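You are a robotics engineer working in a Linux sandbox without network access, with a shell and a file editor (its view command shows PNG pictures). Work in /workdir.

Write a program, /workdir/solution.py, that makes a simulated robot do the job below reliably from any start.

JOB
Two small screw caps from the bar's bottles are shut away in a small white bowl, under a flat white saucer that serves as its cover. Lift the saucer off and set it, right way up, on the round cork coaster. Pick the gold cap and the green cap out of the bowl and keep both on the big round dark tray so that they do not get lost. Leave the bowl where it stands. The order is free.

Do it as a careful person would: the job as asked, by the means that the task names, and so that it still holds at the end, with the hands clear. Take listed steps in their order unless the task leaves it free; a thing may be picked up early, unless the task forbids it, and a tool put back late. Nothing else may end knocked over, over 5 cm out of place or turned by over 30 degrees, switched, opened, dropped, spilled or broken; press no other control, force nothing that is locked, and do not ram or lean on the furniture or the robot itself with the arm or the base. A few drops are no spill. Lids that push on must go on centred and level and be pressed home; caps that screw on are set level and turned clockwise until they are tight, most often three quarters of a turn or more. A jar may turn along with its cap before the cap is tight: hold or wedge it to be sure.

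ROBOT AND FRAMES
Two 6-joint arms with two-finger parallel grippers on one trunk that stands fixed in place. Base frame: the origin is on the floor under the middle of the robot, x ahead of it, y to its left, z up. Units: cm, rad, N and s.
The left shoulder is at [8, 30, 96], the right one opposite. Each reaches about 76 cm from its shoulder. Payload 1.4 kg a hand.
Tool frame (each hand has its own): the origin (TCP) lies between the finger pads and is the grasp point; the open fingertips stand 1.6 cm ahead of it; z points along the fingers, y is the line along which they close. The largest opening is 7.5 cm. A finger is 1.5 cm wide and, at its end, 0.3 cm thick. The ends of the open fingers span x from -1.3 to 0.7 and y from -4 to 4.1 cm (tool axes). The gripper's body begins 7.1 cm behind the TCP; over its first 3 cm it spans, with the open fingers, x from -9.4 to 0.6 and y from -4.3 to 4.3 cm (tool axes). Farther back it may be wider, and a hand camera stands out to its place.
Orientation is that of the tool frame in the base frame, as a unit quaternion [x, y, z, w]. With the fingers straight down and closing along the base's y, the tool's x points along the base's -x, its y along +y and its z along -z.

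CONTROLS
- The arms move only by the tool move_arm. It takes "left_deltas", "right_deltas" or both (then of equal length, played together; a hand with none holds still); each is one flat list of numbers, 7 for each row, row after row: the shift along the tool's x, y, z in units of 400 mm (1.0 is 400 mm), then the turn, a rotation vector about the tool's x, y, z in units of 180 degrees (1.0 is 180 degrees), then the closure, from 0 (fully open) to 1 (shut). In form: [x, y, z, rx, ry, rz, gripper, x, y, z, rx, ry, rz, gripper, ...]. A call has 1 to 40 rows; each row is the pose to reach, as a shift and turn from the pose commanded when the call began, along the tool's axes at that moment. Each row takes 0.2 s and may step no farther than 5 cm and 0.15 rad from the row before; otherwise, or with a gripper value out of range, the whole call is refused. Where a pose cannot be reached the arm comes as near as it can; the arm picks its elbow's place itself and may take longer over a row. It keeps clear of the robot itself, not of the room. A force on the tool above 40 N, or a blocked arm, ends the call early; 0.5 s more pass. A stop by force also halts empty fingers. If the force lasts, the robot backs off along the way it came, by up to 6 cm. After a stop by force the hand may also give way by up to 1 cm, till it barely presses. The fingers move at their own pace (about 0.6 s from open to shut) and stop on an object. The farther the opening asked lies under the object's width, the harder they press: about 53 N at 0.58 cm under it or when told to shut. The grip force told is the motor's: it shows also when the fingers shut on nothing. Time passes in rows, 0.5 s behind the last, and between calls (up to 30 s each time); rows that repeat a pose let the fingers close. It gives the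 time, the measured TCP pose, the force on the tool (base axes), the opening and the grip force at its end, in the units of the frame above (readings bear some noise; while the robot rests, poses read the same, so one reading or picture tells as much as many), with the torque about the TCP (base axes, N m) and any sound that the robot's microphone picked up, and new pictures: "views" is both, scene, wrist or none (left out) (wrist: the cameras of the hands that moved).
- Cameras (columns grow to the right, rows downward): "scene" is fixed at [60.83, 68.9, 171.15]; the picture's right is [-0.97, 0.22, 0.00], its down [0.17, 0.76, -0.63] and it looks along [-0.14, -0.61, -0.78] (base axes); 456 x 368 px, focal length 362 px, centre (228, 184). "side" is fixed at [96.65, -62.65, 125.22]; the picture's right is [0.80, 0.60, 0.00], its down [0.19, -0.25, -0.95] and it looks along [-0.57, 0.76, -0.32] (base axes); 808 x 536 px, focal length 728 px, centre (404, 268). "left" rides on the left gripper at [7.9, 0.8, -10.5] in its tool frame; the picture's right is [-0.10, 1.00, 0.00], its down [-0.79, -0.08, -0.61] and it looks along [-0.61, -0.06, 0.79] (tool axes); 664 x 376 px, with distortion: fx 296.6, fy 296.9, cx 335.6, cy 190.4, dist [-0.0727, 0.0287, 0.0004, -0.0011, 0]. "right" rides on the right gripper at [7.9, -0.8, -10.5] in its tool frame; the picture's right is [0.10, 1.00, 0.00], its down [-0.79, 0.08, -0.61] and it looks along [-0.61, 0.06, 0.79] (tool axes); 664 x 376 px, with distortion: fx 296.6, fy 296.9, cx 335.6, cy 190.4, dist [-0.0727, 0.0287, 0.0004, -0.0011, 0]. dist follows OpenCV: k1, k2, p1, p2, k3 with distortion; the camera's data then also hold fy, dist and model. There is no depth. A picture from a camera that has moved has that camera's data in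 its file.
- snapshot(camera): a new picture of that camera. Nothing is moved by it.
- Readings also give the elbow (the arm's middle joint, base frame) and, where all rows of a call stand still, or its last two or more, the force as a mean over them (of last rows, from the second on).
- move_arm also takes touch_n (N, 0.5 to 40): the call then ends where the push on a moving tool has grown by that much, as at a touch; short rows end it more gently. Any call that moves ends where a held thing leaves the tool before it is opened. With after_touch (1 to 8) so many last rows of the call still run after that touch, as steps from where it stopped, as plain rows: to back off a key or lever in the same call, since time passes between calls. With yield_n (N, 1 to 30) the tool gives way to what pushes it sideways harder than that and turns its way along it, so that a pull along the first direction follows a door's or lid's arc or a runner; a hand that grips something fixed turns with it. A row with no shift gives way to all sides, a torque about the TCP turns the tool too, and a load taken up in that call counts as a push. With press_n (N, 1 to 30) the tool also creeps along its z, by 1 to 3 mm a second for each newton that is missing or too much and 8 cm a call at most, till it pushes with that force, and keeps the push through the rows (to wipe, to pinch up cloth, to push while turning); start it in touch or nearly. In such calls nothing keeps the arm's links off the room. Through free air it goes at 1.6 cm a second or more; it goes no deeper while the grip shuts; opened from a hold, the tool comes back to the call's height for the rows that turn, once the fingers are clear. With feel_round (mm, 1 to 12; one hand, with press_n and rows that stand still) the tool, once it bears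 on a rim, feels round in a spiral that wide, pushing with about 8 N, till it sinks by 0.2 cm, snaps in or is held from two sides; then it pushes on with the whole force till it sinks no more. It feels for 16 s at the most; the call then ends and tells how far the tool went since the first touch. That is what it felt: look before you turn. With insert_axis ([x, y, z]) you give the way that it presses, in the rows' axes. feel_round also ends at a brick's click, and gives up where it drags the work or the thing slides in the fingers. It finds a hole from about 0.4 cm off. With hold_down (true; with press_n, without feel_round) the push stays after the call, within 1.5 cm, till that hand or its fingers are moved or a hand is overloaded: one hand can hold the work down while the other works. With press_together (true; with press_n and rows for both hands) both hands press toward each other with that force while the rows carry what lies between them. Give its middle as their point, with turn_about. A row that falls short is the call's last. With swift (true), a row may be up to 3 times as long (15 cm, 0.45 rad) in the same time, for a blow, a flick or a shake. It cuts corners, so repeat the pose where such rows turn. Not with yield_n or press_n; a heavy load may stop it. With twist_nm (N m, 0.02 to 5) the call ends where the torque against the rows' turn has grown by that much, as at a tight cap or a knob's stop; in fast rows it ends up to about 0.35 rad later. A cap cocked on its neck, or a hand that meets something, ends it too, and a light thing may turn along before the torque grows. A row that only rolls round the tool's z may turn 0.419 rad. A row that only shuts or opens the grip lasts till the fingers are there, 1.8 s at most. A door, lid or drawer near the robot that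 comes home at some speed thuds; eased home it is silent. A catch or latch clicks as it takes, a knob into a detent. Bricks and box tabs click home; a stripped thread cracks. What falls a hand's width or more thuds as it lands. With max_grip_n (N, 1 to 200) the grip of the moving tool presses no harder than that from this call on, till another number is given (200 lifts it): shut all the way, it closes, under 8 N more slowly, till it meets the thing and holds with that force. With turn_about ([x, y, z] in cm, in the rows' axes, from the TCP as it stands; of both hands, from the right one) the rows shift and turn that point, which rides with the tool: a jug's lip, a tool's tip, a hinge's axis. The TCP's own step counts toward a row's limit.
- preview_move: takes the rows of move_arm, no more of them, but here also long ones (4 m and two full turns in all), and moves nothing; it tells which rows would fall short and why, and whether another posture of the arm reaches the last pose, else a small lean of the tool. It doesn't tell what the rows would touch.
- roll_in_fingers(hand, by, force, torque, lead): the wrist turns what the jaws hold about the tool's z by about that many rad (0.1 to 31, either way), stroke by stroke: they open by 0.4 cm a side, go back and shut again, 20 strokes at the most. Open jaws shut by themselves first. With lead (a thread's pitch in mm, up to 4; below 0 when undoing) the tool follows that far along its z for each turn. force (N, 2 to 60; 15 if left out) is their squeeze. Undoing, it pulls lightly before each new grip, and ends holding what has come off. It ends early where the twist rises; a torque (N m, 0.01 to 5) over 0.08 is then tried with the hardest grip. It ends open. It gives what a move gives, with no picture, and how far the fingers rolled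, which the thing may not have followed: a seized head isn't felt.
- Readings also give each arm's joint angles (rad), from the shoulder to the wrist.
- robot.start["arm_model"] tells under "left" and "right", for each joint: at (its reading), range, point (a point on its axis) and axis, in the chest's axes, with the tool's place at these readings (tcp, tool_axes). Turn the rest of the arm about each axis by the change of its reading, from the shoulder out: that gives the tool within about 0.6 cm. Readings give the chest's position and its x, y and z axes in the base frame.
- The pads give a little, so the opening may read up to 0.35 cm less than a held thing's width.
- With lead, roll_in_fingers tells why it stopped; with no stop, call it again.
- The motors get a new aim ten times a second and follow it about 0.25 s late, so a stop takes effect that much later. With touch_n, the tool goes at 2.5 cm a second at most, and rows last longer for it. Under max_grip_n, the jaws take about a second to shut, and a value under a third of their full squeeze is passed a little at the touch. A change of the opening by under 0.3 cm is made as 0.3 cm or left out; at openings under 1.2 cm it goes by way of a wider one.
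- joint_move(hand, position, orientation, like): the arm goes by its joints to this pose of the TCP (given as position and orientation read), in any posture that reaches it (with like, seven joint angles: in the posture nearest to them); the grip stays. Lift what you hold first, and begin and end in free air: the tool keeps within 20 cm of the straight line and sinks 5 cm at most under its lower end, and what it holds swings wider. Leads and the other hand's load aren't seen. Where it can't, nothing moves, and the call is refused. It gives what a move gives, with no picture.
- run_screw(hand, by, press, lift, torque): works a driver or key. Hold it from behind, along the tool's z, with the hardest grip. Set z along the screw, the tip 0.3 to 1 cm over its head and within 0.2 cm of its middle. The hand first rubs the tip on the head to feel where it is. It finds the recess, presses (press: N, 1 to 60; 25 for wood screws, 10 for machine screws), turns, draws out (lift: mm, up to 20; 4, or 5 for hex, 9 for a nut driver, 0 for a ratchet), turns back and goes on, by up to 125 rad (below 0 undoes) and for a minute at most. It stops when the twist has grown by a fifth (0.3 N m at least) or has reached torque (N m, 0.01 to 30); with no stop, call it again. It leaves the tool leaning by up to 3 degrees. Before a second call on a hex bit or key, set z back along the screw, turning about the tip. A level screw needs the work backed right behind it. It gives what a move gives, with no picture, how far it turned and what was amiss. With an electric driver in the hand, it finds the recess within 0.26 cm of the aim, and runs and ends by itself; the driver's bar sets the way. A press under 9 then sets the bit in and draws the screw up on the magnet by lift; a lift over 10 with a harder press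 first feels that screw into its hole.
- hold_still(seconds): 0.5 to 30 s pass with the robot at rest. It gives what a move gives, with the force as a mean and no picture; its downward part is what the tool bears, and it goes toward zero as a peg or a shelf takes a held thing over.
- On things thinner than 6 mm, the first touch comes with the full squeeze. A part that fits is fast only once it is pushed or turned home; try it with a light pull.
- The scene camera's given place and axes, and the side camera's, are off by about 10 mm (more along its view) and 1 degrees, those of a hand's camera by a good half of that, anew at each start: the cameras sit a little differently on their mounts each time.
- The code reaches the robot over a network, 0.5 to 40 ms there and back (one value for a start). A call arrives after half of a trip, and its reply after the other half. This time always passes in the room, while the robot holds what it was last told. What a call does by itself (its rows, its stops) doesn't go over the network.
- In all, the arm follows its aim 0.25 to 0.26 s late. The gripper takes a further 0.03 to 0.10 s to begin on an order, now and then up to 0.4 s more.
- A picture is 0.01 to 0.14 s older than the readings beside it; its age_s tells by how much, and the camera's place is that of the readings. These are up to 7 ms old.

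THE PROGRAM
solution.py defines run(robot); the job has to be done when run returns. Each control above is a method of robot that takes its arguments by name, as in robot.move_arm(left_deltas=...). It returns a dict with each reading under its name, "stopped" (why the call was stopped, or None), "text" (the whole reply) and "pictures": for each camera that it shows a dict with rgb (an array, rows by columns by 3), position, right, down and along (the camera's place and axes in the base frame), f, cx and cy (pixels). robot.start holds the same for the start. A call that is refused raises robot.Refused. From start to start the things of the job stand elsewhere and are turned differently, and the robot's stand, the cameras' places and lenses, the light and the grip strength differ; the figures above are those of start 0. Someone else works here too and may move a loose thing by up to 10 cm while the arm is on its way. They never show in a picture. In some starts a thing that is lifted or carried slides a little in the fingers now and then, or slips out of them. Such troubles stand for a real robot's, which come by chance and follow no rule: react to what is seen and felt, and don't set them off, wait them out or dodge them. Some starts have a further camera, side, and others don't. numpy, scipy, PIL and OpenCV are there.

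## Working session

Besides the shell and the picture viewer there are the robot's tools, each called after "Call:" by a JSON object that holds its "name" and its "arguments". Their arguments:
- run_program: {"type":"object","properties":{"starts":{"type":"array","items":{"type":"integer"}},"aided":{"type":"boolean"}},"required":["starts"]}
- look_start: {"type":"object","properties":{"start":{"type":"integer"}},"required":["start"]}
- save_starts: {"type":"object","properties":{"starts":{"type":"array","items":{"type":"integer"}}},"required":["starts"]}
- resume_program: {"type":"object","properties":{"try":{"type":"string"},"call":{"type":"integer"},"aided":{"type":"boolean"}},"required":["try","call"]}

Start 0 reads:
time_s: 0.0
left_position: [30.76, 30.07, 88.58]
left_orientation: [0.0, 1.0, -0.003, 0.005]
left_force: [0.8, -0.8, -0.1]
left_moment: [-0.03, 0.0, -0.02]
left_opening: 7.49
left_grasp_force: 0.1
left_joint angles: [-0.005, 0.136, 0.0, 2.061, 0.935, 1.566, -0.005]
left_elbow: [11.6, 30.01, 122.18]
right_position: [39.73, -30.02, 88.52]
right_orientation: [0.0, 1.0, 0.003, 0.001]
right_force: [-0.7, 0.0, -0.2]
right_moment: [0.03, 0.0, 0.04]
right_opening: 7.49
right_grasp_force: 0.1
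right_joint angles: [-0.003, 0.466, 0.0, 1.627, 1.045, 1.564, -0.003]
right_elbow: [19.91, -30.09, 119.61]
chest position: [0.0, -0.0, 96.01]
chest axes: [[1.0, 0.0, 0.0], [0.0, 1.0, 0.0], [0.0, 0.0, 1.0]]
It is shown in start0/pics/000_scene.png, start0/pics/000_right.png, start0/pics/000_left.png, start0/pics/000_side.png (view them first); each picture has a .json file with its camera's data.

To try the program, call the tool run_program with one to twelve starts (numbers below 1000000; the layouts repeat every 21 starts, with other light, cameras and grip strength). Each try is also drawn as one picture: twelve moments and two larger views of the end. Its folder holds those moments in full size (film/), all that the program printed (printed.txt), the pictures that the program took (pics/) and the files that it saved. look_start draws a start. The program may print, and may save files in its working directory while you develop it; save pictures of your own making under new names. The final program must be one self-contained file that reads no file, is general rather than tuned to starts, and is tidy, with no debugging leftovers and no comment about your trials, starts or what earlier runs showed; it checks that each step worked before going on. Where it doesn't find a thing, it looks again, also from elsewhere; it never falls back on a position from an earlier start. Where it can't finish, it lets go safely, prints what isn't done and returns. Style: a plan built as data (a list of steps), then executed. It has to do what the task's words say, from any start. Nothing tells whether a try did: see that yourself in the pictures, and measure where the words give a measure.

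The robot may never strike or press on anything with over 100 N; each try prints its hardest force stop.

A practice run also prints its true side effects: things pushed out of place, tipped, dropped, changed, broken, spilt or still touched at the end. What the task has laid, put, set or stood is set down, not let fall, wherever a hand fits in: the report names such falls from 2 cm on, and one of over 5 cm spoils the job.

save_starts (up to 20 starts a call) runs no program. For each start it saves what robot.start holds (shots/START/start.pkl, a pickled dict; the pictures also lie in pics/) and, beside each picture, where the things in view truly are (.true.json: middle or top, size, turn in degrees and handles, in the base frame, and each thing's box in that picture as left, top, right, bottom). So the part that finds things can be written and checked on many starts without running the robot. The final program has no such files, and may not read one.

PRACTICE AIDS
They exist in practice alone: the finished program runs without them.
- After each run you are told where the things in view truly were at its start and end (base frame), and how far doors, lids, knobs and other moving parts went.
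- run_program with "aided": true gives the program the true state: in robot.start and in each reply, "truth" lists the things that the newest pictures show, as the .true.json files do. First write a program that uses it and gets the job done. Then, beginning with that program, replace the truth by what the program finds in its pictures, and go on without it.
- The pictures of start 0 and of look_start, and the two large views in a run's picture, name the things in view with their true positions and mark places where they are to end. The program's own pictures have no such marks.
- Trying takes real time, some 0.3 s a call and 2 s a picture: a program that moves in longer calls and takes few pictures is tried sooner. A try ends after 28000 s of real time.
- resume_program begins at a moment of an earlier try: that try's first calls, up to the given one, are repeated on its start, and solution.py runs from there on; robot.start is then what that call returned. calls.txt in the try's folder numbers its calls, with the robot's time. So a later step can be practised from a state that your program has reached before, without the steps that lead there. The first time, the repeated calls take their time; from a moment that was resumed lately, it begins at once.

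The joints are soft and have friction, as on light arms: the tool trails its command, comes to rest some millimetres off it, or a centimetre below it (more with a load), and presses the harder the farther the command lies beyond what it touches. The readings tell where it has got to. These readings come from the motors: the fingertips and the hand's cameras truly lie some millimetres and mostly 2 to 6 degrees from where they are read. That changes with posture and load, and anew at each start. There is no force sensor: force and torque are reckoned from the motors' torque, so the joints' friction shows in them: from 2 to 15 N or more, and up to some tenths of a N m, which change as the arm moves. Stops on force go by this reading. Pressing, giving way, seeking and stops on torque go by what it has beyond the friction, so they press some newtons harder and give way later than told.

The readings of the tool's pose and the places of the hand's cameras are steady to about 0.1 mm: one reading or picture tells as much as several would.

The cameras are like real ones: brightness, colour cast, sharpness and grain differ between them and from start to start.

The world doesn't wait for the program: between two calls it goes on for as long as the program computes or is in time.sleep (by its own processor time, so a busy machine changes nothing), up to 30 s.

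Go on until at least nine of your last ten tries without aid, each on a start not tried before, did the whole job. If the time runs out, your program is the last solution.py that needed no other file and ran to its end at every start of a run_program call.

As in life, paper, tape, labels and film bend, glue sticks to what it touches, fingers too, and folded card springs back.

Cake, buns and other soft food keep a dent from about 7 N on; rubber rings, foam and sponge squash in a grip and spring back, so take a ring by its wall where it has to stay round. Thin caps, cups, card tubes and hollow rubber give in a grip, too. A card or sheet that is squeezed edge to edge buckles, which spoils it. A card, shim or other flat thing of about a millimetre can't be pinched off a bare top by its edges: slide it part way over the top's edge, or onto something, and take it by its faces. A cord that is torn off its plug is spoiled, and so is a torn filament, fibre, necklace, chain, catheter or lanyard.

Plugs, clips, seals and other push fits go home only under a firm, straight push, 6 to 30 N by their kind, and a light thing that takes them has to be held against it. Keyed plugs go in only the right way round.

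```bash
cd /workdir; ls -laR . | head -50; cat start0/pics/*.json; nproc; free -g; python3 -V; pip list 2>/dev/null
```

```text
.:
total 16
drwxr-xr-x  4 agent agent 4096 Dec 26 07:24 .
drwxr-xr-x 22 root  root  4096 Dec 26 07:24 ..
drwxr-xr-x  2 agent agent 4096 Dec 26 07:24 pics
drwxr-xr-x  3 agent agent 4096 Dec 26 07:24 start0

./pics:
total 8
drwxr-xr-x 2 agent agent 4096 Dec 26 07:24 .
drwxr-xr-x 4 agent agent 4096 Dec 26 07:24 ..

./start0:
total 12
drwxr-xr-x 3 agent agent 4096 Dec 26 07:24 .
drwxr-xr-x 4 agent agent 4096 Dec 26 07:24 ..
drwxr-xr-x 2 agent agent 4096 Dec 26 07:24 pics

./start0/pics:
total 1532
drwxr-xr-x 2 agent agent   4096 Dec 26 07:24 .
drwxr-xr-x 3 agent agent   4096 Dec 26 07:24 ..
-rw-r--r-- 1 agent agent    275 Jan  1  1970 000_left.json
-rw-r--r-- 1 agent agent 293808 Jan  1  1970 000_left.png
-rw-r--r-- 1 agent agent    275 Jan  1  1970 000_right.json
-rw-r--r-- 1 agent agent 301552 Jan  1  1970 000_right.png
-rw-r--r-- 1 agent agent    193 Jan  1  1970 000_scene.json
-rw-r--r-- 1 agent agent 316111 Jan  1  1970 000_scene.png
-rw-r--r-- 1 agent agent    196 Jan  1  1970 000_side.json
-rw-r--r-- 1 agent agent 625589 Jan  1  1970 000_side.png
{"position": [22.75, 30.84, 99.07], "right": [0.098, 0.9952, -0.0034], "down": [0.7814, -0.0749, 0.6196], "along": [0.6163, -0.0633, -0.7849], "f": 296.6, "cx": 335.6, "cy": 190.4, "fy": 296.9, "dist": [-0.0727, 0.0287, 0.0004, -0.0011, 0], "model": "radial", "age_s": 0.095}{"position": [31.73, -30.95, 98.95], "right": [-0.0976, 0.9952, 0.0074], "down": [0.7855, 0.0725, 0.6146], "along": [0.6112, 0.0659, -0.7888], "f": 296.6, "cx": 335.6, "cy": 190.4, "fy": 296.9, "dist": [-0.0727, 0.0287, 0.0004, -0.0011, 0], "model": "radial", "age_s": 0.087}{"position": [60.83, 68.9, 171.15], "right": [-0.9747, 0.2235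, 0.0], "down": [0.1743, 0.7603, -0.6258], "along": [-0.1399, -0.6099, -0.78], "f": 362.1, "cx": 228.0, "cy": 184.0, "age_s": 0.075}{"position": [96.65, -62.65, 125.22], "right": [0.7996, 0.6005, 0.0], "down": [0.1902, -0.2532, -0.9485], "along": [-0.5696, 0.7585, -0.3167], "f": 727.9, "cx": 404.0, "cy": 268.0, "age_s": 0.078}2
               total        used        free      shared  buff/cache   available
Mem:               3           0           3           0           0           3
Swap:              0           0           0
Python 3.13.15
```

View /workdir/start0/pics/000_scene.png

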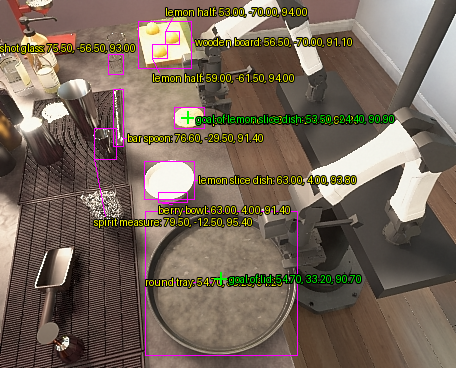

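View /workdir/start0/pics/000_side.png

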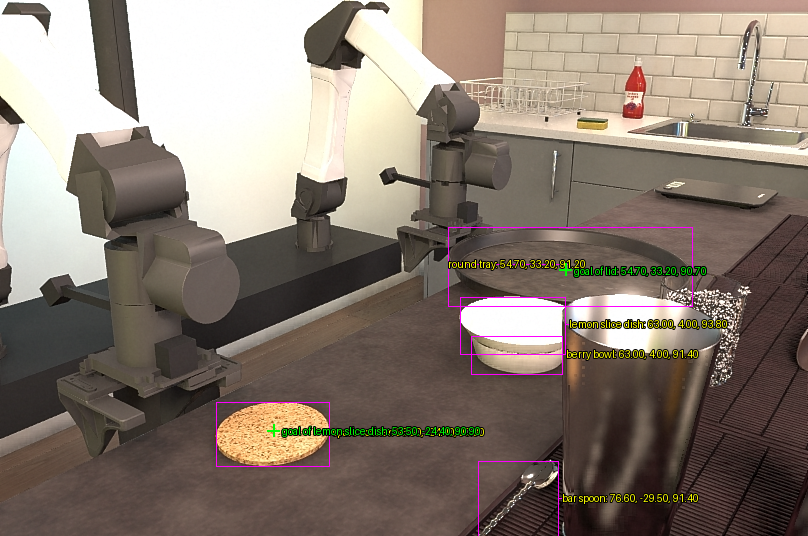

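View /workdir/start0/pics/000_left.png

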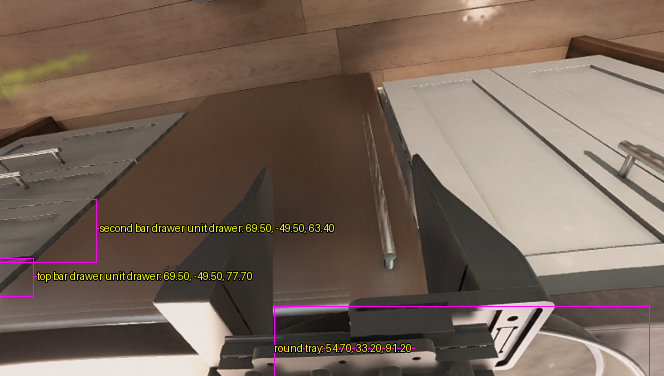

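View /workdir/start0/pics/000_right.png

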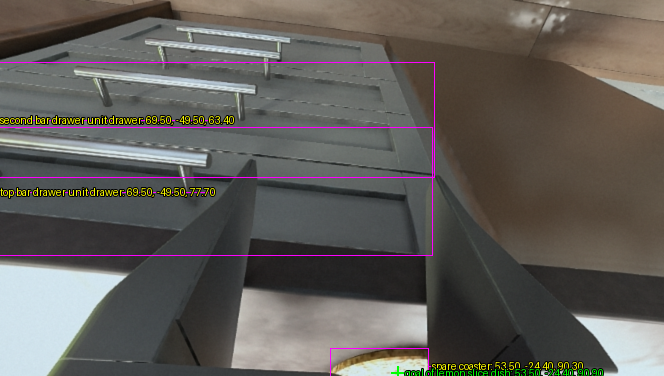

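Call:
{"name": "save_starts", "arguments": {"starts": [0,1,2,3,4,5,6,7,8,9,10,11,12,13,14,15,16,17,18,19]}}

```text
shots/0: start.pkl, pics/000_scene.true.json, pics/000_right.true.json, pics/000_left.true.json, pics/000_side.true.json
shots/1: start.pkl, pics/000_scene.true.json, pics/000_right.true.json, pics/000_left.true.json, pics/000_side.true.json
shots/2: start.pkl, pics/000_scene.true.json, pics/000_right.true.json, pics/000_left.true.json, pics/000_side.true.json
start 3: the simulator could not run this start; take another
shots/4: start.pkl, pics/000_scene.true.json, pics/000_right.true.json, pics/000_left.true.json, pics/000_side.true.json
start 5: the simulator could not run this start; take another
shots/6: start.pkl, pics/000_scene.true.json, pics/000_right.true.json, pics/000_left.true.json, pics/000_side.true.json
shots/7: start.pkl, pics/000_scene.true.json, pics/000_right.true.json, pics/000_left.true.json, pics/000_side.true.json
shots/8: start.pkl, pics/000_scene.true.json, pics/000_right.true.json, pics/000_left.true.json, pics/000_side.true.json
shots/9: start.pkl, pics/000_scene.true.json, pics/000_right.true.json, pics/000_left.true.json, pics/000_side.true.json
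shots/10: start.pkl, pics/000_scene.true.json, pics/000_right.true.json, pics/000_left.true.json, pics/000_side.true.json
shots/11: start.pkl, pics/000_scene.true.json, pics/000_right.true.json, pics/000_left.true.json, pics/000_side.true.json
shots/12: start.pkl, pics/000_scene.true.json, pics/000_right.true.json, pics/000_left.true.json, pics/000_side.true.json
shots/13: start.pkl, pics/000_scene.true.json, pics/000_right.true.json, pics/000_left.true.json, pics/000_side.true.json
shots/14: start.pkl, pics/000_scene.true.json, pics/000_right.true.json, pics/000_left.true.json, pics/000_side.true.json
shots/15: start.pkl, pics/000_scene.true.json, pics/000_right.true.json, pics/000_left.true.json, pics/000_side.true.json
shots/16: start.pkl, pics/000_scene.true.json, pics/000_right.true.json, pics/000_left.true.json, pics/000_side.true.json
shots/17: start.pkl, pics/000_scene.true.json, pics/000_right.true.json, pics/000_left.true.json, pics/000_side.true.json
shots/18: start.pkl, pics/000_scene.true.json, pics/000_right.true.json, pics/000_left.true.json, pics/000_side.true.json
shots/19: start.pkl, pics/000_scene.true.json, pics/000_right.true.json, pics/000_left.true.json, pics/000_side.true.json
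```

```bash
cd /workdir; ls shots/0 shots/0/pics; cat shots/0/pics/000_scene.true.json; echo; cat shots/0/pics/000_side.true.json; python3 -c "
import pickle
d=pickle.load(open('shots/0/start.pkl','rb'))
for k,v in d.items():
    if k=='pictures':
        for c,p in v.items(): print(c,{a:(b if a!='rgb' else b.shape) for a,b in p.items()})
    else: print(k,':',v)
"; python3 -c "import numpy,scipy,cv2,PIL;print(numpy.__version__,scipy.__version__,cv2.__version__,PIL.__version__)"; python3 -c "import matplotlib"; python3 -c "import sklearn"; python3 -c "import torch"
```

```text
shots/0:
pics
start.pkl

shots/0/pics:
000_left.json
000_left.png
000_left.true.json
000_right.json
000_right.png
000_right.true.json
000_scene.json
000_scene.png
000_scene.true.json
000_side.json
000_side.png
000_side.true.json
{"time_s": 0.0, "things": [{"name": "lemon slice dish", "centre": [63.0, 4.0, 93.8], "size": [13.6, 13.3, 1.8], "yaw": 90.0, "tilt": 0, "foot_top_z": [92.9, 94.7], "box": [144, 161, 194, 199]}, {"name": "spare coaster", "centre": [53.5, -24.4, 90.3], "size": [10.0, 10.0, 0.6], "yaw": 94.0, "tilt": 0, "foot_top_z": [90.0, 90.6], "box": [174, 107, 204, 128]}, {"name": "round tray", "centre": [54.7, 33.2, 91.2], "size": [35.0, 35.0, 2.4], "yaw": -180.0, "tilt": 0, "foot_top_z": [90.0, 92.4], "box": [145, 211, 297, 355]}, {"name": "bar spoon", "centre": [76.6, -29.5, 91.4], "size": [29.0, 2.4, 0.7], "yaw": 91.0, "tilt": 0, "foot_top_z": [91.0, 91.7], "handles": [[76.7, -33.8, 91.3]], "box": [113, 89, 123, 146]}, {"name": "top bar drawer unit drawer", "centre": [69.5, -49.5, 77.7], "handles": [[45.0, -49.5, 79.5]], "moves": "slides", "axis": [-1.0, 0.0, 0.0], "now": 0.0, "shut_open": [0.0, 47.5]}, {"name": "lemon half", "centre": [59.0, -61.5, 94.0], "size": [5.8, 5.8, 3.6], "yaw":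 -170.0, "tilt": 0, "foot_top_z": [92.2, 95.8], "box": [152, 44, 167, 58]}, {"name": "berry bowl", "centre": [63.0, 4.0, 91.4], "size": [11.2, 10.9, 2.9], "yaw": 90.0, "tilt": 0, "foot_top_z": [90.0, 92.9], "box": [158, 192, 187, 202]}, {"name": "lemon half", "centre": [53.0, -70.0, 94.0], "size": [5.8, 5.8, 3.6], "yaw": 140.0, "tilt": 0, "foot_top_z": [92.2, 95.8], "box": [165, 31, 179, 44]}, {"name": "wooden board", "centre": [56.5, -70.0, 91.1], "size": [28.0, 18.0, 2.2], "yaw": 93.0, "tilt": 0, "foot_top_z": [90.0, 92.2], "box": [138, 21, 191, 68]}, {"name": "second bar drawer unit drawer", "centre": [69.5, -49.5, 63.4], "handles": [[45.0, -49.5, 65.2]], "moves": "slides", "axis": [-1.0, 0.0, 0.0], "now": 0.0, "shut_open": [0.0, 47.5]}, {"name": "spirit measure", "centre": [79.5, -12.5, 95.4], "size": [4.4, 4.2, 8.8], "yaw": 90.0, "tilt": 0, "foot_top_z": [91.0, 99.8], "box": [94, 128, 116, 159]}, {"name": "shot glass", "centre": [75.5, -56.5, 93.0], "size": [5.0, 4.9, 6.0], "yaw": 90.0, "tilt": 0, "foot_top_z": [90.0, 96.0], "box": [108, 54, 123, 74]}]}
{"time_s": 0.0, "things": [{"name": "lemon slice dish", "centre": [63.0, 4.0, 93.8], "size": [13.6, 13.3, 1.8], "yaw": 90.0, "tilt": 0, "foot_top_z": [92.9, 94.7], "box": [460, 297, 565, 354]}, {"name": "spare coaster", "centre": [53.5, -24.4, 90.3], "size": [10.0, 10.0, 0.6], "yaw": 94.0, "tilt": 0, "foot_top_z": [90.0, 90.6], "box": [216, 402, 329, 466]}, {"name": "round tray", "centre": [54.7, 33.2, 91.2], "size": [35.0, 35.0, 2.4], "yaw": -180.0, "tilt": 0, "foot_top_z": [90.0, 92.4], "box": [448, 227, 692, 306]}, {"name": "bar spoon", "centre": [76.6, -29.5, 91.4], "size": [29.0, 2.4, 0.7], "yaw": 91.0, "tilt": 0, "foot_top_z": [91.0, 91.7], "handles": [[76.7, -33.8, 91.3]], "box": [478, 461, 558, 536]}, {"name":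 "top bar drawer unit drawer", "centre": [69.5, -49.5, 77.7], "handles": [[45.0, -49.5, 79.5]], "moves": "slides", "axis": [-1.0, 0.0, 0.0], "now": 0.0, "shut_open": [0.0, 47.5]}, {"name": "lemon half", "centre": [59.0, -61.5, 94.0], "size": [5.8, 5.8, 3.6], "yaw": -170.0, "tilt": 0, "foot_top_z": [92.2, 95.8]}, {"name": "berry bowl", "centre": [63.0, 4.0, 91.4], "size": [11.2, 10.9, 2.9], "yaw": 90.0, "tilt": 0, "foot_top_z": [90.0, 92.9], "box": [471, 336, 562, 374]}, {"name": "lemon half", "centre": [53.0, -70.0, 94.0], "size": [5.8, 5.8, 3.6], "yaw": 140.0, "tilt": 0, "foot_top_z": [92.2, 95.8]}, {"name": "wooden board", "centre": [56.5, -70.0, 91.1], "size": [28.0, 18.0, 2.2], "yaw": 93.0, "tilt": 0, "foot_top_z": [90.0, 92.2]}, {"name": "second bar drawer unit drawer", "centre": [69.5, -49.5, 63.4], "handles": [[45.0, -49.5, 65.2]], "moves": "slides", "axis": [-1.0, 0.0, 0.0], "now": 0.0, "shut_open": [0.0, 47.5]}, {"name": "spirit measure", "centre": [79.5, -12.5, 95.4], "size": [4.4, 4.2, 8.8], "yaw": 90.0, "tilt": 0, "foot_top_z": [91.0, 99.8]}, {"name": "shot glass", "centre": [75.5, -56.5, 93.0], "size": [5.0, 4.9, 6.0], "yaw": 90.0, "tilt": 0, "foot_top_z": [90.0, 96.0]}]}stopped : None
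text : time_s: 0.0
left_position: [30.76, 30.07, 88.58]
left_orientation: [0.0, 1.0, -0.003, 0.005]
left_force: [0.8, -0.8, -0.1]
left_moment: [-0.03, 0.0, -0.02]
left_opening: 7.49
left_grasp_force: 0.1
left_joint angles: [-0.005, 0.136, 0.0, 2.061, 0.935, 1.566, -0.005]
left_elbow: [11.6, 30.01, 122.18]
right_position: [39.73, -30.02, 88.52]
right_orientation: [0.0, 1.0, 0.003, 0.001]
right_force: [-0.7, 0.0, -0.2]
right_moment: [0.03, 0.0, 0.04]
right_opening: 7.49
right_grasp_force: 0.1
right_joint angles: [-0.003, 0.466, 0.0, 1.627, 1.045, 1.564, -0.003]
right_elbow: [19.91, -30.09, 119.61]
chest position: [0.0, -0.0, 96.01]
chest axes: [[1.0, 0.0, 0.0], [0.0, 1.0, 0.0], [0.0, 0.0, 1.0]]
time_s : 0.0
left_position : [30.76, 30.07, 88.58]
left_orientation : [0.0, 1.0, -0.003, 0.005]
left_force : [0.8, -0.8, -0.1]
left_moment : [-0.03, 0.0, -0.02]
left_opening : 7.49
left_grasp_force : 0.1
left_joint angles : [-0.005, 0.136, 0.0, 2.061, 0.935, 1.566, -0.005]
left_elbow : [11.6, 30.01, 122.18]
right_position : [39.73, -30.02, 88.52]
right_orientation : [0.0, 1.0, 0.003, 0.001]
right_force : [-0.7, 0.0, -0.2]
right_moment : [0.03, 0.0, 0.04]
right_opening : 7.49
right_grasp_force : 0.1
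right_joint angles : [-0.003, 0.466, 0.0, 1.627, 1.045, 1.564, -0.003]
right_elbow : [19.91, -30.09, 119.61]
chest position : [0.0, -0.0, 96.01]
chest axes : [[1.0, 0.0, 0.0], [0.0, 1.0, 0.0], [0.0, 0.0, 1.0]]
scene {'position': array([ 60.83,  68.9 , 171.15]), 'right': array([-0.9747,  0.2235,  0.    ]), 'down': array([ 0.1743,  0.7603, -0.6258]), 'along': array([-0.1399, -0.6099, -0.78  ]), 'f': 362.1, 'cx': 228.0, 'cy': 184.0, 'age_s': 0.075, 'rgb': (368, 456, 3)}
right {'position': array([ 31.73, -30.95,  98.95]), 'right': array([-0.0976,  0.9952,  0.0074]), 'down': array([0.7855, 0.0725, 0.6146]), 'along': array([ 0.6112,  0.0659, -0.7888]), 'f': 296.6, 'cx': 335.6, 'cy': 190.4, 'fy': 296.9, 'dist': array([-0.0727,  0.0287,  0.0004, -0.0011,  0.    ]), 'model': 'radial', 'age_s': 0.087, 'rgb': (376, 664, 3)}
left {'position': array([22.75, 30.84, 99.07]), 'right': array([ 0.098 ,  0.9952, -0.0034]), 'down': array([ 0.7814, -0.0749,  0.6196]), 'along': array([ 0.6163, -0.0633, -0.7849]), 'f': 296.6, 'cx': 335.6, 'cy': 190.4, 'fy': 296.9, 'dist': array([-0.0727,  0.0287,  0.0004, -0.0011,  0.    ]), 'model': 'radial', 'age_s': 0.095, 'rgb': (376, 664, 3)}
side {'position': array([ 96.65, -62.65, 125.22]), 'right': array([0.7996, 0.6005, 0.    ]), 'down': array([ 0.1902, -0.2532, -0.9485]), 'along': array([-0.5696,  0.7585, -0.3167]), 'f': 727.9, 'cx': 404.0, 'cy': 268.0, 'age_s': 0.078, 'rgb': (536, 808, 3)}
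arm_model : {'left': {'at': [-0.00489, 0.13596, 0.0, 2.06176, 0.93515, 1.56626, -0.00524], 'range': [[-2.58309, 3.01942], [-1.53589, 2.05949], [0.0, 0.0], [0.03491, 3.05433], [-1.53589, 1.53589], [0.03491, 3.10669], [-2.05949, 2.05949]], 'point': [[6.0, 30.0, -4.09], [8.0, 30.01, 0.0], [8.0, 30.01, 0.0], [11.58, 30.03, 26.16], [34.94, 30.14, 16.64], [38.95, 30.16, 9.27], [35.03, 30.13, 5.71]], 'axis': [[0.0, 0.0, -1.0], [-0.005, 1.0, 0.0], [0.0, 0.0, 0.0], [-0.005, 1.0, 0.0], [-0.005, 1.0, 0.0], [1.0, 0.005, 0.0086], [-0.0086, 0.0045, 1.0]], 'slides': [False, False, False, False, False, False, False], 'tcp': [30.75, 30.07, -7.43], 'tool_axes': [[-1.0, 0.0003, -0.0086], [0.0003, 1.0, -0.0044], [0.0086, -0.0045, -1.0]]}, 'right': {'at': [-0.00401, 0.4667, 0.0, 1.62734, 1.04563, 1.56347, -0.00419], 'range': [[-2.58309, 3.01942], [-1.53589, 2.05949], [0.0, 0.0], [0.03491, 3.05433], [-1.53589, 1.53589], [0.03491, 3.10669], [-2.05949, 2.05949]], 'point': [[6.0, -30.0, -4.09], [8.0, -30.01, 0.0], [8.0, -30.01, 0.0], [19.88, -30.05, 23.58], [44.1, -30.15, 16.53], [48.06, -30.17, 9.14], [44.12, -30.13, 5.6]], 'axis': [[0.0, 0.0, 1.0], [0.004, 1.0, 0.0], [0.0, 0.0, 0.0], [0.004, 1.0, 0.0], [0.004, 1.0, 0.0], [-1.0, 0.004, -0.0018], [0.0019, 0.0074, -1.0]], 'slides': [False, False, False, False, False, False, False], 'tcp': [39.74, -30.03, -7.51], 'tool_axes': [[-1.0, -0.0001, -0.0019], [-0.0001, 1.0, 0.0074], [0.0019, 0.0074, -1.0]]}}
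2.3.5 1.16.1 4.12.0 12.3.0Traceback (most recent call last):
  File "<string>", line 1, in <module>
    import matplotlib
ModuleNotFoundError: No module named 'matplotlib'
Traceback (most recent call last):
  File "<string>", line 1, in <module>
    import sklearn
ModuleNotFoundError: No module named 'sklearn'
Traceback (most recent call last):
  File "<string>", line 1, in <module>
    import torch
ModuleNotFoundError: No module named 'torch'
```

```bash
cd /workdir; cat > summ.py <<'E'
import pickle,json,glob,os,sys
import numpy as np
ss=sorted(int(s) for s in os.listdir('shots'))
for s in ss:
    d=pickle.load(open(f'shots/{s}/start.pkl','rb'))
    t=json.load(open(f'shots/{s}/pics/000_scene.true.json'))
    print('==',s,list(d['pictures']),d['left_position'],d['right_position'],d['chest position'], np.round(d['pictures']['scene']['position']),d['pictures']['scene']['f'],d['pictures']['scene']['rgb'].shape)
    for th in t['things']:
        if 'drawer' in th['name']: continue
        print('    ',th['name'],th['centre'],th.get('size'),th.get('yaw'),th.get('foot_top_z'))
E
python3 summ.py
```

```text
== 0 ['scene', 'right', 'left', 'side'] [30.76, 30.07, 88.58] [39.73, -30.02, 88.52] [0.0, -0.0, 96.01] [ 61.  69. 171.] 362.1 (368, 456, 3)
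     lemon slice dish [63.0, 4.0, 93.8] [13.6, 13.3, 1.8] 90.0 [92.9, 94.7]
     spare coaster [53.5, -24.4, 90.3] [10.0, 10.0, 0.6] 94.0 [90.0, 90.6]
     round tray [54.7, 33.2, 91.2] [35.0, 35.0, 2.4] -180.0 [90.0, 92.4]
     bar spoon [76.6, -29.5, 91.4] [29.0, 2.4, 0.7] 91.0 [91.0, 91.7]
     lemon half [59.0, -61.5, 94.0] [5.8, 5.8, 3.6] -170.0 [92.2, 95.8]
     berry bowl [63.0, 4.0, 91.4] [11.2, 10.9, 2.9] 90.0 [90.0, 92.9]
     lemon half [53.0, -70.0, 94.0] [5.8, 5.8, 3.6] 140.0 [92.2, 95.8]
     wooden board [56.5, -70.0, 91.1] [28.0, 18.0, 2.2] 93.0 [90.0, 92.2]
     spirit measure [79.5, -12.5, 95.4] [4.4, 4.2, 8.8] 90.0 [91.0, 99.8]
     shot glass [75.5, -56.5, 93.0] [5.0, 4.9, 6.0] 90.0 [90.0, 96.0]
== 1 ['scene', 'right', 'left', 'side'] [24.18, 46.7, 103.47] [30.53, -29.95, 103.3] [0.01, 0.01, 95.98] [121.   5. 149.] 461.5 (368, 456, 3)
     lemon slice dish [53.0, -1.0, 93.8] [13.6, 13.3, 1.8] 90.0 [92.9, 94.7]
     spare coaster [48.1, -21.6, 90.3] [10.0, 10.0, 0.6] -72.0 [90.0, 90.6]
     round tray [45.4, 33.2, 91.2] [35.0, 35.0, 2.4] -5.0 [90.0, 92.4]
     bar spoon [66.6, -34.5, 91.4] [29.0, 2.4, 0.7] 91.0 [91.0, 91.7]
     berry bowl [53.0, -1.0, 91.4] [11.2, 10.9, 2.9] 90.0 [90.0, 92.9]
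     spirit measure [69.5, -17.5, 95.4] [4.4, 4.2, 8.8] 90.0 [91.0, 99.8]
     lemon half [49.0, -66.5, 94.0] [5.8, 5.8, 3.6] -170.0 [92.2, 95.8]
     steel shaker [74.5, -27.5, 99.8] [9.2, 9.2, 17.6] 90.0 [91.0, 108.6]
== 2 ['scene', 'right', 'left', 'side'] [23.79, 46.12, 103.4] [30.01, -24.56, 88.43] [0.01, 0.0, 96.0] [100.  41. 170.] 422.7 (368, 456, 3)
     lemon slice dish [53.0, 4.0, 93.8] [13.6, 13.3, 1.8] 90.0 [92.9, 94.7]
     spare coaster [53.1, -18.3, 90.3] [10.0, 10.0, 0.6] -143.0 [90.0, 90.6]
     round tray [45.5, 36.4, 91.2] [35.0, 35.0, 2.4] 95.0 [90.0, 92.4]
     bar spoon [66.6, -29.5, 91.4] [29.0, 2.4, 0.7] 91.0 [91.0, 91.7]
     berry bowl [53.0, 4.0, 91.4] [11.2, 10.9, 2.9] 90.0 [90.0, 92.9]
     spirit measure [69.5, -12.5, 95.4] [4.4, 4.2, 8.8] 90.0 [91.0, 99.8]
== 4 ['scene', 'right', 'left', 'side'] [29.48, 37.91, 88.52] [30.66, -29.79, 88.41] [0.02, -0.01, 96.01] [ 25. -46. 173.] 501.9 (368, 456, 3)
     lemon slice dish [58.0, -6.0, 93.8] [13.6, 13.3, 1.8] 90.0 [92.9, 94.7]
     spare coaster [60.6, -23.9, 90.3] [10.0, 10.0, 0.6] 139.0 [90.0, 90.6]
     round tray [50.4, 21.4, 91.2] [35.0, 35.0, 2.4] 91.0 [90.0, 92.4]
     berry bowl [58.0, -6.0, 91.4] [11.2, 10.9, 2.9] 90.0 [90.0, 92.9]
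     right glass cupboard door [44.7, 44.6, 51.0] None None None
     bar spoon [71.6, -39.5, 91.4] [29.0, 2.4, 0.7] 91.0 [91.0, 91.7]
     spirit measure [74.5, -22.5, 95.4] [4.4, 4.2, 8.8] 90.0 [91.0, 99.8]
== 6 ['scene', 'right', 'left', 'side'] [30.77, 30.13, 88.59] [39.83, -30.0, 88.53] [0.0, -0.0, 95.99] [ 25.  51. 177.] 323.4 (368, 456, 3)
     lemon slice dish [63.0, -6.0, 93.8] [13.6, 13.3, 1.8] 90.0 [92.9, 94.7]
     spare coaster [67.3, -30.7, 90.3] [10.0, 10.0, 0.6] 76.0 [90.0, 90.6]
     round tray [55.5, 23.7, 91.2] [35.0, 35.0, 2.4] -85.0 [90.0, 92.4]
     berry bowl [63.0, -6.0, 91.4] [11.2, 10.9, 2.9] 90.0 [90.0, 92.9]
     bar spoon [76.6, -39.5, 91.4] [29.0, 2.4, 0.7] 91.0 [91.0, 91.7]
     spirit measure [79.5, -22.5, 95.4] [4.4, 4.2, 8.8] 90.0 [91.0, 99.8]
     right glass cupboard door [49.7, 44.6, 51.0] None None None
== 7 ['scene', 'right', 'left', 'side'] [30.74, 30.25, 88.64] [39.77, -30.1, 88.57] [-0.01, 0.0, 95.99] [102. -13. 173.] 487.8 (368, 456, 3)
     lemon slice dish [63.0, -6.0, 93.8] [13.6, 13.3, 1.8] 90.0 [92.9, 94.7]
     spare coaster [49.4, -28.8, 90.3] [10.0, 10.0, 0.6] 59.0 [90.0, 90.6]
     round tray [55.1, 25.9, 91.2] [35.0, 35.0, 2.4] -178.0 [90.0, 92.4]
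     berry bowl [63.0, -6.0, 91.4] [11.2, 10.9, 2.9] 90.0 [90.0, 92.9]
     bar spoon [76.6, -39.5, 91.4] [29.0, 2.4, 0.7] 91.0 [91.0, 91.7]
     spirit measure [79.5, -22.5, 95.4] [4.4, 4.2, 8.8] 90.0 [91.0, 99.8]
     right glass cupboard door [49.7, 44.6, 51.0] None None None
== 8 ['scene', 'right', 'left', 'side'] [29.22, 37.58, 88.48] [30.52, -29.99, 88.4] [-0.01, -0.01, 95.99] [ 66.  63. 164.] 505.5 (368, 456, 3)
     lemon slice dish [58.0, -11.0, 93.8] [13.6, 13.3, 1.8] 90.0 [92.9, 94.7]
     spare coaster [50.5, -29.5, 90.3] [10.0, 10.0, 0.6] 39.0 [90.0, 90.6]
     round tray [50.2, 20.5, 91.2] [35.0, 35.0, 2.4] -91.0 [90.0, 92.4]
     berry bowl [58.0, -11.0, 91.4] [11.2, 10.9, 2.9] 90.0 [90.0, 92.9]
     right glass cupboard door [44.7, 39.6, 51.0] None None None
     bar spoon [71.6, -44.5, 91.4] [29.0, 2.4, 0.7] 91.0 [91.0, 91.7]
     spirit measure [74.5, -27.5, 95.4] [4.4, 4.2, 8.8] 90.0 [91.0, 99.8]
== 9 ['scene', 'right', 'left', 'side'] [29.43, 37.86, 88.59] [30.06, -24.42, 88.49] [0.0, 0.01, 96.01] [ 79. -37. 175.] 404.5 (368, 456, 3)
     lemon slice dish [53.0, -11.0, 93.8] [13.6, 13.3, 1.8] 90.0 [92.9, 94.7]
     spare coaster [46.4, -32.1, 90.3] [10.0, 10.0, 0.6] 86.0 [90.0, 90.6]
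     round tray [45.3, 15.2, 91.2] [35.0, 35.0, 2.4] -91.0 [90.0, 92.4]
     berry bowl [53.0, -11.0, 91.4] [11.2, 10.9, 2.9] 90.0 [90.0, 92.9]
     right glass cupboard door [39.7, 39.6, 51.0] None None None
     spirit measure [69.5, -27.5, 95.4] [4.4, 4.2, 8.8] 90.0 [91.0, 99.8]
     bar spoon [66.6, -44.5, 91.4] [29.0, 2.4, 0.7] 91.0 [91.0, 91.7]
     cut rocks glass [70.0, -5.0, 95.8] [8.2, 8.2, 9.6] 80.0 [91.0, 100.6]
== 10 ['scene', 'right', 'left', 'side'] [23.66, 46.29, 103.46] [29.56, -24.43, 88.44] [0.0, -0.01, 96.0] [ 66.  72. 162.] 492.7 (368, 456, 3)
     lemon slice dish [53.0, -6.0, 93.8] [13.6, 13.3, 1.8] 90.0 [92.9, 94.7]
     spare coaster [53.5, -31.0, 90.3] [10.0, 10.0, 0.6] -26.0 [90.0, 90.6]
     round tray [46.0, 20.0, 91.2] [35.0, 35.0, 2.4] 90.0 [90.0, 92.4]
     berry bowl [53.0, -6.0, 91.4] [11.2, 10.9, 2.9] 90.0 [90.0, 92.9]
     bar spoon [66.6, -39.5, 91.4] [29.0, 2.4, 0.7] 91.0 [91.0, 91.7]
     spirit measure [69.5, -22.5, 95.4] [4.4, 4.2, 8.8] 90.0 [91.0, 99.8]
== 11 ['scene', 'right', 'left', 'side'] [30.71, 30.26, 88.55] [39.64, -29.73, 88.47] [0.03, 0.01, 96.0] [ 87.  65. 165.] 505.5 (368, 456, 3)
     lemon slice dish [63.0, -6.0, 93.8] [13.6, 13.3, 1.8] 90.0 [92.9, 94.7]
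     spare coaster [55.6, -28.2, 90.3] [10.0, 10.0, 0.6] 161.0 [90.0, 90.6]
     round tray [56.4, 26.1, 91.2] [35.0, 35.0, 2.4] 11.0 [90.0, 92.4]
     berry bowl [63.0, -6.0, 91.4] [11.2, 10.9, 2.9] 90.0 [90.0, 92.9]
     bar spoon [76.6, -39.5, 91.4] [29.0, 2.4, 0.7] 91.0 [91.0, 91.7]
     spirit measure [79.5, -22.5, 95.4] [4.4, 4.2, 8.8] 90.0 [91.0, 99.8]
     right glass cupboard door [49.7, 44.6, 51.0] None None None
== 12 ['scene', 'right', 'left', 'side'] [29.36, 37.58, 88.46] [30.66, -30.05, 88.42] [0.01, 0.01, 96.01] [ 97.  36. 170.] 483.8 (368, 456, 3)
     lemon slice dish [58.0, -11.0, 93.8] [13.6, 13.3, 1.8] 90.0 [92.9, 94.7]
     spare coaster [60.2, -29.1, 90.3] [10.0, 10.0, 0.6] 154.0 [90.0, 90.6]
     round tray [51.3, 20.0, 91.2] [35.0, 35.0, 2.4] 99.0 [90.0, 92.4]
     berry bowl [58.0, -11.0, 91.4] [11.2, 10.9, 2.9] 90.0 [90.0, 92.9]
     right glass cupboard door [44.7, 39.6, 51.0] None None None
     bar spoon [71.6, -44.5, 91.4] [29.0, 2.4, 0.7] 91.0 [91.0, 91.7]
     spirit measure [74.5, -27.5, 95.4] [4.4, 4.2, 8.8] 90.0 [91.0, 99.8]
== 13 ['scene', 'right', 'left', 'side'] [23.73, 46.22, 103.41] [30.67, -29.8, 88.44] [-0.01, -0.01, 96.0] [ 77. -57. 154.] 381.8 (368, 456, 3)
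     lemon slice dish [58.0, -6.0, 93.8] [13.6, 13.3, 1.8] 90.0 [92.9, 94.7]
     spare coaster [61.5, -21.2, 90.3] [10.0, 10.0, 0.6] -78.0 [90.0, 90.6]
     round tray [49.8, 23.4, 91.2] [35.0, 35.0, 2.4] -178.0 [90.0, 92.4]
     berry bowl [58.0, -6.0, 91.4] [11.2, 10.9, 2.9] 90.0 [90.0, 92.9]
     bar spoon [71.6, -39.5, 91.4] [29.0, 2.4, 0.7] 91.0 [91.0, 91.7]
     spirit measure [74.5, -22.5, 95.4] [4.4, 4.2, 8.8] 90.0 [91.0, 99.8]
== 14 ['scene', 'right', 'left', 'side'] [23.7, 46.31, 103.47] [30.66, -29.77, 88.44] [0.01, 0.0, 96.0] [ 90.  45. 172.] 462.5 (368, 456, 3)
     lemon slice dish [58.0, -6.0, 93.8] [13.6, 13.3, 1.8] 90.0 [92.9, 94.7]
     spare coaster [46.9, -27.6, 90.3] [10.0, 10.0, 0.6] -66.0 [90.0, 90.6]
     round tray [50.0, 30.8, 91.2] [35.0, 35.0, 2.4] -1.0 [90.0, 92.4]
     berry bowl [58.0, -6.0, 91.4] [11.2, 10.9, 2.9] 90.0 [90.0, 92.9]
     bar spoon [71.6, -39.5, 91.4] [29.0, 2.4, 0.7] 91.0 [91.0, 91.7]
     spirit measure [74.5, -22.5, 95.4] [4.4, 4.2, 8.8] 90.0 [91.0, 99.8]
== 15 ['scene', 'right', 'left', 'side'] [29.42, 37.77, 88.5] [30.34, -29.8, 88.42] [-0.01, 0.03, 95.99] [ 47.  54. 175.] 505.1 (368, 456, 3)
     lemon slice dish [58.0, -6.0, 93.8] [13.6, 13.3, 1.8] 90.0 [92.9, 94.7]
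     spare coaster [54.2, -30.5, 90.3] [10.0, 10.0, 0.6] 8.0 [90.0, 90.6]
     round tray [50.3, 16.0, 91.2] [35.0, 35.0, 2.4] -178.0 [90.0, 92.4]
     berry bowl [58.0, -6.0, 91.4] [11.2, 10.9, 2.9] 90.0 [90.0, 92.9]
     right glass cupboard door [44.7, 44.6, 51.0] None None None
     bar spoon [71.6, -39.5, 91.4] [29.0, 2.4, 0.7] 91.0 [91.0, 91.7]
== 16 ['scene', 'right', 'left', 'side'] [23.69, 46.44, 103.48] [30.01, -24.59, 88.42] [-0.0, 0.0, 96.02] [ 71. -55. 171.] 344.5 (368, 456, 3)
     lemon slice dish [53.0, -11.0, 93.8] [13.6, 13.3, 1.8] 90.0 [92.9, 94.7]
     spare coaster [56.9, -34.0, 90.3] [10.0, 10.0, 0.6] -92.0 [90.0, 90.6]
     round tray [45.1, 18.4, 91.2] [35.0, 35.0, 2.4] 89.0 [90.0, 92.4]
     berry bowl [53.0, -11.0, 91.4] [11.2, 10.9, 2.9] 90.0 [90.0, 92.9]
     kitchen scale tare button [39.4, 79.5, 91.9] None None None
     spirit measure [69.5, -27.5, 95.4] [4.4, 4.2, 8.8] 90.0 [91.0, 99.8]
     bar spoon [66.6, -44.5, 91.4] [29.0, 2.4, 0.7] 91.0 [91.0, 91.7]
     cut rocks glass [70.0, -5.0, 95.8] [8.2, 8.2, 9.6] 80.0 [91.0, 100.6]
== 17 ['scene', 'right', 'left', 'side'] [29.33, 37.81, 88.53] [30.64, -29.8, 88.45] [0.0, -0.01, 96.0] [ 51.  63. 169.] 368.0 (368, 456, 3)
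     lemon slice dish [58.0, -6.0, 93.8] [13.6, 13.3, 1.8] 90.0 [92.9, 94.7]
     spare coaster [56.1, -28.2, 90.3] [10.0, 10.0, 0.6] -33.0 [90.0, 90.6]
     round tray [50.9, 22.8, 91.2] [35.0, 35.0, 2.4] -95.0 [90.0, 92.4]
     berry bowl [58.0, -6.0, 91.4] [11.2, 10.9, 2.9] 90.0 [90.0, 92.9]
     right glass cupboard door [44.7, 44.6, 51.0] None None None
     bar spoon [71.6, -39.5, 91.4] [29.0, 2.4, 0.7] 91.0 [91.0, 91.7]
     spirit measure [74.5, -22.5, 95.4] [4.4, 4.2, 8.8] 90.0 [91.0, 99.8]
== 18 ['scene', 'right', 'left', 'side'] [24.03, 46.5, 103.45] [30.62, -30.26, 103.27] [-0.01, -0.01, 96.0] [ 89.  52. 161.] 505.5 (368, 456, 3)
     lemon slice dish [48.0, -6.0, 93.8] [13.6, 13.3, 1.8] 90.0 [92.9, 94.7]
     spare coaster [42.2, -24.9, 90.3] [10.0, 10.0, 0.6] -44.0 [90.0, 90.6]
     round tray [41.9, 17.6, 91.2] [35.0, 35.0, 2.4] 104.0 [90.0, 92.4]
     berry bowl [48.0, -6.0, 91.4] [11.2, 10.9, 2.9] 90.0 [90.0, 92.9]
     bar spoon [61.6, -39.5, 91.4] [29.0, 2.4, 0.7] 91.0 [91.0, 91.7]
     spirit measure [64.5, -22.5, 95.4] [4.4, 4.2, 8.8] 90.0 [91.0, 99.8]
     steel shaker [69.5, -32.5, 99.8] [9.2, 9.2, 17.6] 90.0 [91.0, 108.6]
== 19 ['scene', 'right', 'left', 'side'] [29.21, 37.8, 88.51] [30.7, -29.83, 88.43] [-0.0, 0.01, 96.01] [  9. -52. 171.] 427.4 (368, 456, 3)
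     lemon slice dish [58.0, -6.0, 93.8] [13.6, 13.3, 1.8] 90.0 [92.9, 94.7]
     spare coaster [59.8, -35.7, 90.3] [10.0, 10.0, 0.6] -26.0 [90.0, 90.6]
     round tray [51.0, 19.0, 91.2] [35.0, 35.0, 2.4] 7.0 [90.0, 92.4]
     berry bowl [58.0, -6.0, 91.4] [11.2, 10.9, 2.9] 90.0 [90.0, 92.9]
     right glass cupboard door [44.7, 44.6, 51.0] None None None
     bar spoon [71.6, -39.5, 91.4] [29.0, 2.4, 0.7] 91.0 [91.0, 91.7]
     spirit measure [74.5, -22.5, 95.4] [4.4, 4.2, 8.8] 90.0 [91.0, 99.8]
```

Call:
{"name": "save_starts", "arguments": {"starts": [20,21,22,23,24,25,26,27,28,29,30,31,32,33,34,35,36,37,38,39]}}

```text
shots/20: start.pkl, pics/000_scene.true.json, pics/000_right.true.json, pics/000_left.true.json, pics/000_side.true.json
shots/21: start.pkl, pics/000_scene.true.json, pics/000_right.true.json, pics/000_left.true.json, pics/000_side.true.json
shots/22: start.pkl, pics/000_scene.true.json, pics/000_right.true.json, pics/000_left.true.json, pics/000_side.true.json
shots/23: start.pkl, pics/000_scene.true.json, pics/000_right.true.json, pics/000_left.true.json, pics/000_side.true.json
start 24: the simulator could not run this start; take another
shots/25: start.pkl, pics/000_scene.true.json, pics/000_right.true.json, pics/000_left.true.json, pics/000_side.true.json
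start 26: the simulator could not run this start; take another
shots/27: start.pkl, pics/000_scene.true.json, pics/000_right.true.json, pics/000_left.true.json, pics/000_side.true.json
shots/28: start.pkl, pics/000_scene.true.json, pics/000_right.true.json, pics/000_left.true.json, pics/000_side.true.json
shots/29: start.pkl, pics/000_scene.true.json, pics/000_right.true.json, pics/000_left.true.json, pics/000_side.true.json
shots/30: start.pkl, pics/000_scene.true.json, pics/000_right.true.json, pics/000_left.true.json, pics/000_side.true.json
shots/31: start.pkl, pics/000_scene.true.json, pics/000_right.true.json, pics/000_left.true.json, pics/000_side.true.json
shots/32: start.pkl, pics/000_scene.true.json, pics/000_right.true.json, pics/000_left.true.json, pics/000_side.true.json
shots/33: start.pkl, pics/000_scene.true.json, pics/000_right.true.json, pics/000_left.true.json, pics/000_side.true.json
shots/34: start.pkl, pics/000_scene.true.json, pics/000_right.true.json, pics/000_left.true.json, pics/000_side.true.json
shots/35: start.pkl, pics/000_scene.true.json, pics/000_right.true.json, pics/000_left.true.json, pics/000_side.true.json
shots/36: start.pkl, pics/000_scene.true.json, pics/000_right.true.json, pics/000_left.true.json, pics/000_side.true.json
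shots/37: start.pkl, pics/000_scene.true.json, pics/000_right.true.json, pics/000_left.true.json, pics/000_side.true.json
shots/38: start.pkl, pics/000_scene.true.json, pics/000_right.true.json, pics/000_left.true.json, pics/000_side.true.json
shots/39: start.pkl, pics/000_scene.true.json, pics/000_right.true.json, pics/000_left.true.json, pics/000_side.true.json
```

```bash
cd /workdir; cat > mont.py <<'E'
import pickle,sys,os
import numpy as np,cv2
cam=sys.argv[1]; ss=[int(s) for s in sys.argv[3:]]
ims=[]
for s in ss:
    d=pickle.load(open(f'shots/{s}/start.pkl','rb'))
    if cam not in d['pictures']: print('no',s); continue
    im=d['pictures'][cam]['rgb'][:,:,::-1].copy()
    cv2.putText(im,str(s),(5,20),0,0.7,(0,255,0),2)
    ims.append(im)
n=4 if cam=='scene' else 3
while len(ims)%n: ims.append(ims[0]*0)
cv2.imwrite(sys.argv[2],np.vstack([np.hstack(ims[i:i+n]) for i in range(0,len(ims),n)]))
E
python3 mont.py scene /tmp/m1.png 0 1 2 4 6 7 8 9 10 11 12 13; python3 mont.py scene /tmp/m2.png 14 15 16 17 18 19 20 21 22 23 25 27;  python3 mont.py side /tmp/m3.png 0 1 2 4 6 7 8 9 10; python3 summ.py | grep == | tail -20
```

```text
== 18 ['scene', 'right', 'left', 'side'] [24.03, 46.5, 103.45] [30.62, -30.26, 103.27] [-0.01, -0.01, 96.0] [ 89.  52. 161.] 505.5 (368, 456, 3)
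== 19 ['scene', 'right', 'left', 'side'] [29.21, 37.8, 88.51] [30.7, -29.83, 88.43] [-0.0, 0.01, 96.01] [  9. -52. 171.] 427.4 (368, 456, 3)
== 20 ['scene', 'right', 'left', 'side'] [29.16, 37.8, 88.44] [29.85, -24.47, 88.47] [-0.01, -0.0, 96.0] [ 21. -54. 175.] 404.3 (368, 456, 3)
== 21 ['scene', 'right', 'left', 'side'] [30.77, 30.25, 88.57] [39.76, -29.74, 88.54] [-0.01, 0.01, 95.99] [ 18.  66. 166.] 335.7 (368, 456, 3)
== 22 ['scene', 'right', 'left', 'side'] [24.29, 46.52, 103.41] [30.54, -30.15, 103.31] [-0.01, -0.02, 96.0] [120.  14. 151.] 449.7 (368, 456, 3)
== 23 ['scene', 'right', 'left', 'side'] [23.71, 46.29, 103.41] [29.95, -24.41, 88.43] [-0.02, 0.0, 95.99] [100.  47. 167.] 422.3 (368, 456, 3)
== 25 ['scene', 'right', 'left', 'side'] [29.42, 37.9, 88.53] [30.69, -29.96, 88.45] [0.01, -0.01, 96.0] [ 11. -56. 205.] 505.5 (368, 456, 3)
== 27 ['scene', 'right', 'left', 'side'] [30.67, 30.17, 88.62] [39.83, -30.0, 88.53] [0.01, -0.01, 96.0] [116.  45. 155.] 414.5 (368, 456, 3)
== 28 ['scene', 'right', 'left', 'side'] [30.74, 30.27, 88.64] [39.73, -30.06, 88.53] [-0.0, 0.0, 96.0] [109.  41. 157.] 452.2 (368, 456, 3)
== 29 ['scene', 'right', 'left', 'side'] [29.15, 37.6, 88.43] [30.55, -30.0, 88.41] [-0.01, 0.01, 96.0] [ 11.  53. 166.] 342.3 (368, 456, 3)
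== 30 ['scene', 'right', 'left', 'side'] [29.42, 37.85, 88.59] [30.04, -24.39, 88.48] [-0.01, -0.01, 95.98] [ 62. -73. 147.] 403.0 (368, 456, 3)
== 31 ['scene', 'right', 'left', 'side'] [23.68, 46.29, 103.44] [29.9, -24.6, 88.41] [-0.0, 0.0, 95.98] [135.  50. 178.] 505.5 (368, 456, 3)
== 32 ['scene', 'right', 'left', 'side'] [30.65, 30.15, 88.6] [39.71, -29.95, 88.52] [0.0, 0.0, 95.99] [126.  13. 159.] 451.7 (368, 456, 3)
== 33 ['scene', 'right', 'left', 'side'] [29.38, 37.57, 88.47] [30.68, -30.0, 88.44] [0.02, -0.01, 95.99] [ 57.  53. 177.] 505.5 (368, 456, 3)
== 34 ['scene', 'right', 'left', 'side'] [23.74, 46.23, 103.43] [30.64, -29.96, 88.47] [0.0, -0.01, 96.0] [ 14. -34. 176.] 433.5 (368, 456, 3)
== 35 ['scene', 'right', 'left', 'side'] [23.7, 46.33, 103.46] [30.66, -29.99, 88.45] [-0.01, -0.01, 96.0] [121.  23. 149.] 423.5 (368, 456, 3)
== 36 ['scene', 'right', 'left', 'side'] [29.41, 37.77, 88.51] [30.33, -29.79, 88.42] [0.01, 0.0, 96.0] [101. -49. 152.] 446.6 (368, 456, 3)
== 37 ['scene', 'right', 'left', 'side'] [23.75, 46.46, 103.47] [29.98, -24.42, 88.46] [0.02, -0.01, 95.98] [ 76.  47. 180.] 505.5 (368, 456, 3)
== 38 ['scene', 'right', 'left', 'side'] [29.34, 37.61, 88.5] [30.64, -30.03, 88.45] [-0.01, 0.0, 95.99] [ 64. -51. 172.] 347.2 (368, 456, 3)
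== 39 ['scene', 'right', 'left', 'side'] [24.02, 46.52, 103.45] [30.64, -30.05, 103.26] [-0.01, 0.01, 96.01] [111. -12. 151.] 486.7 (368, 456, 3)
```

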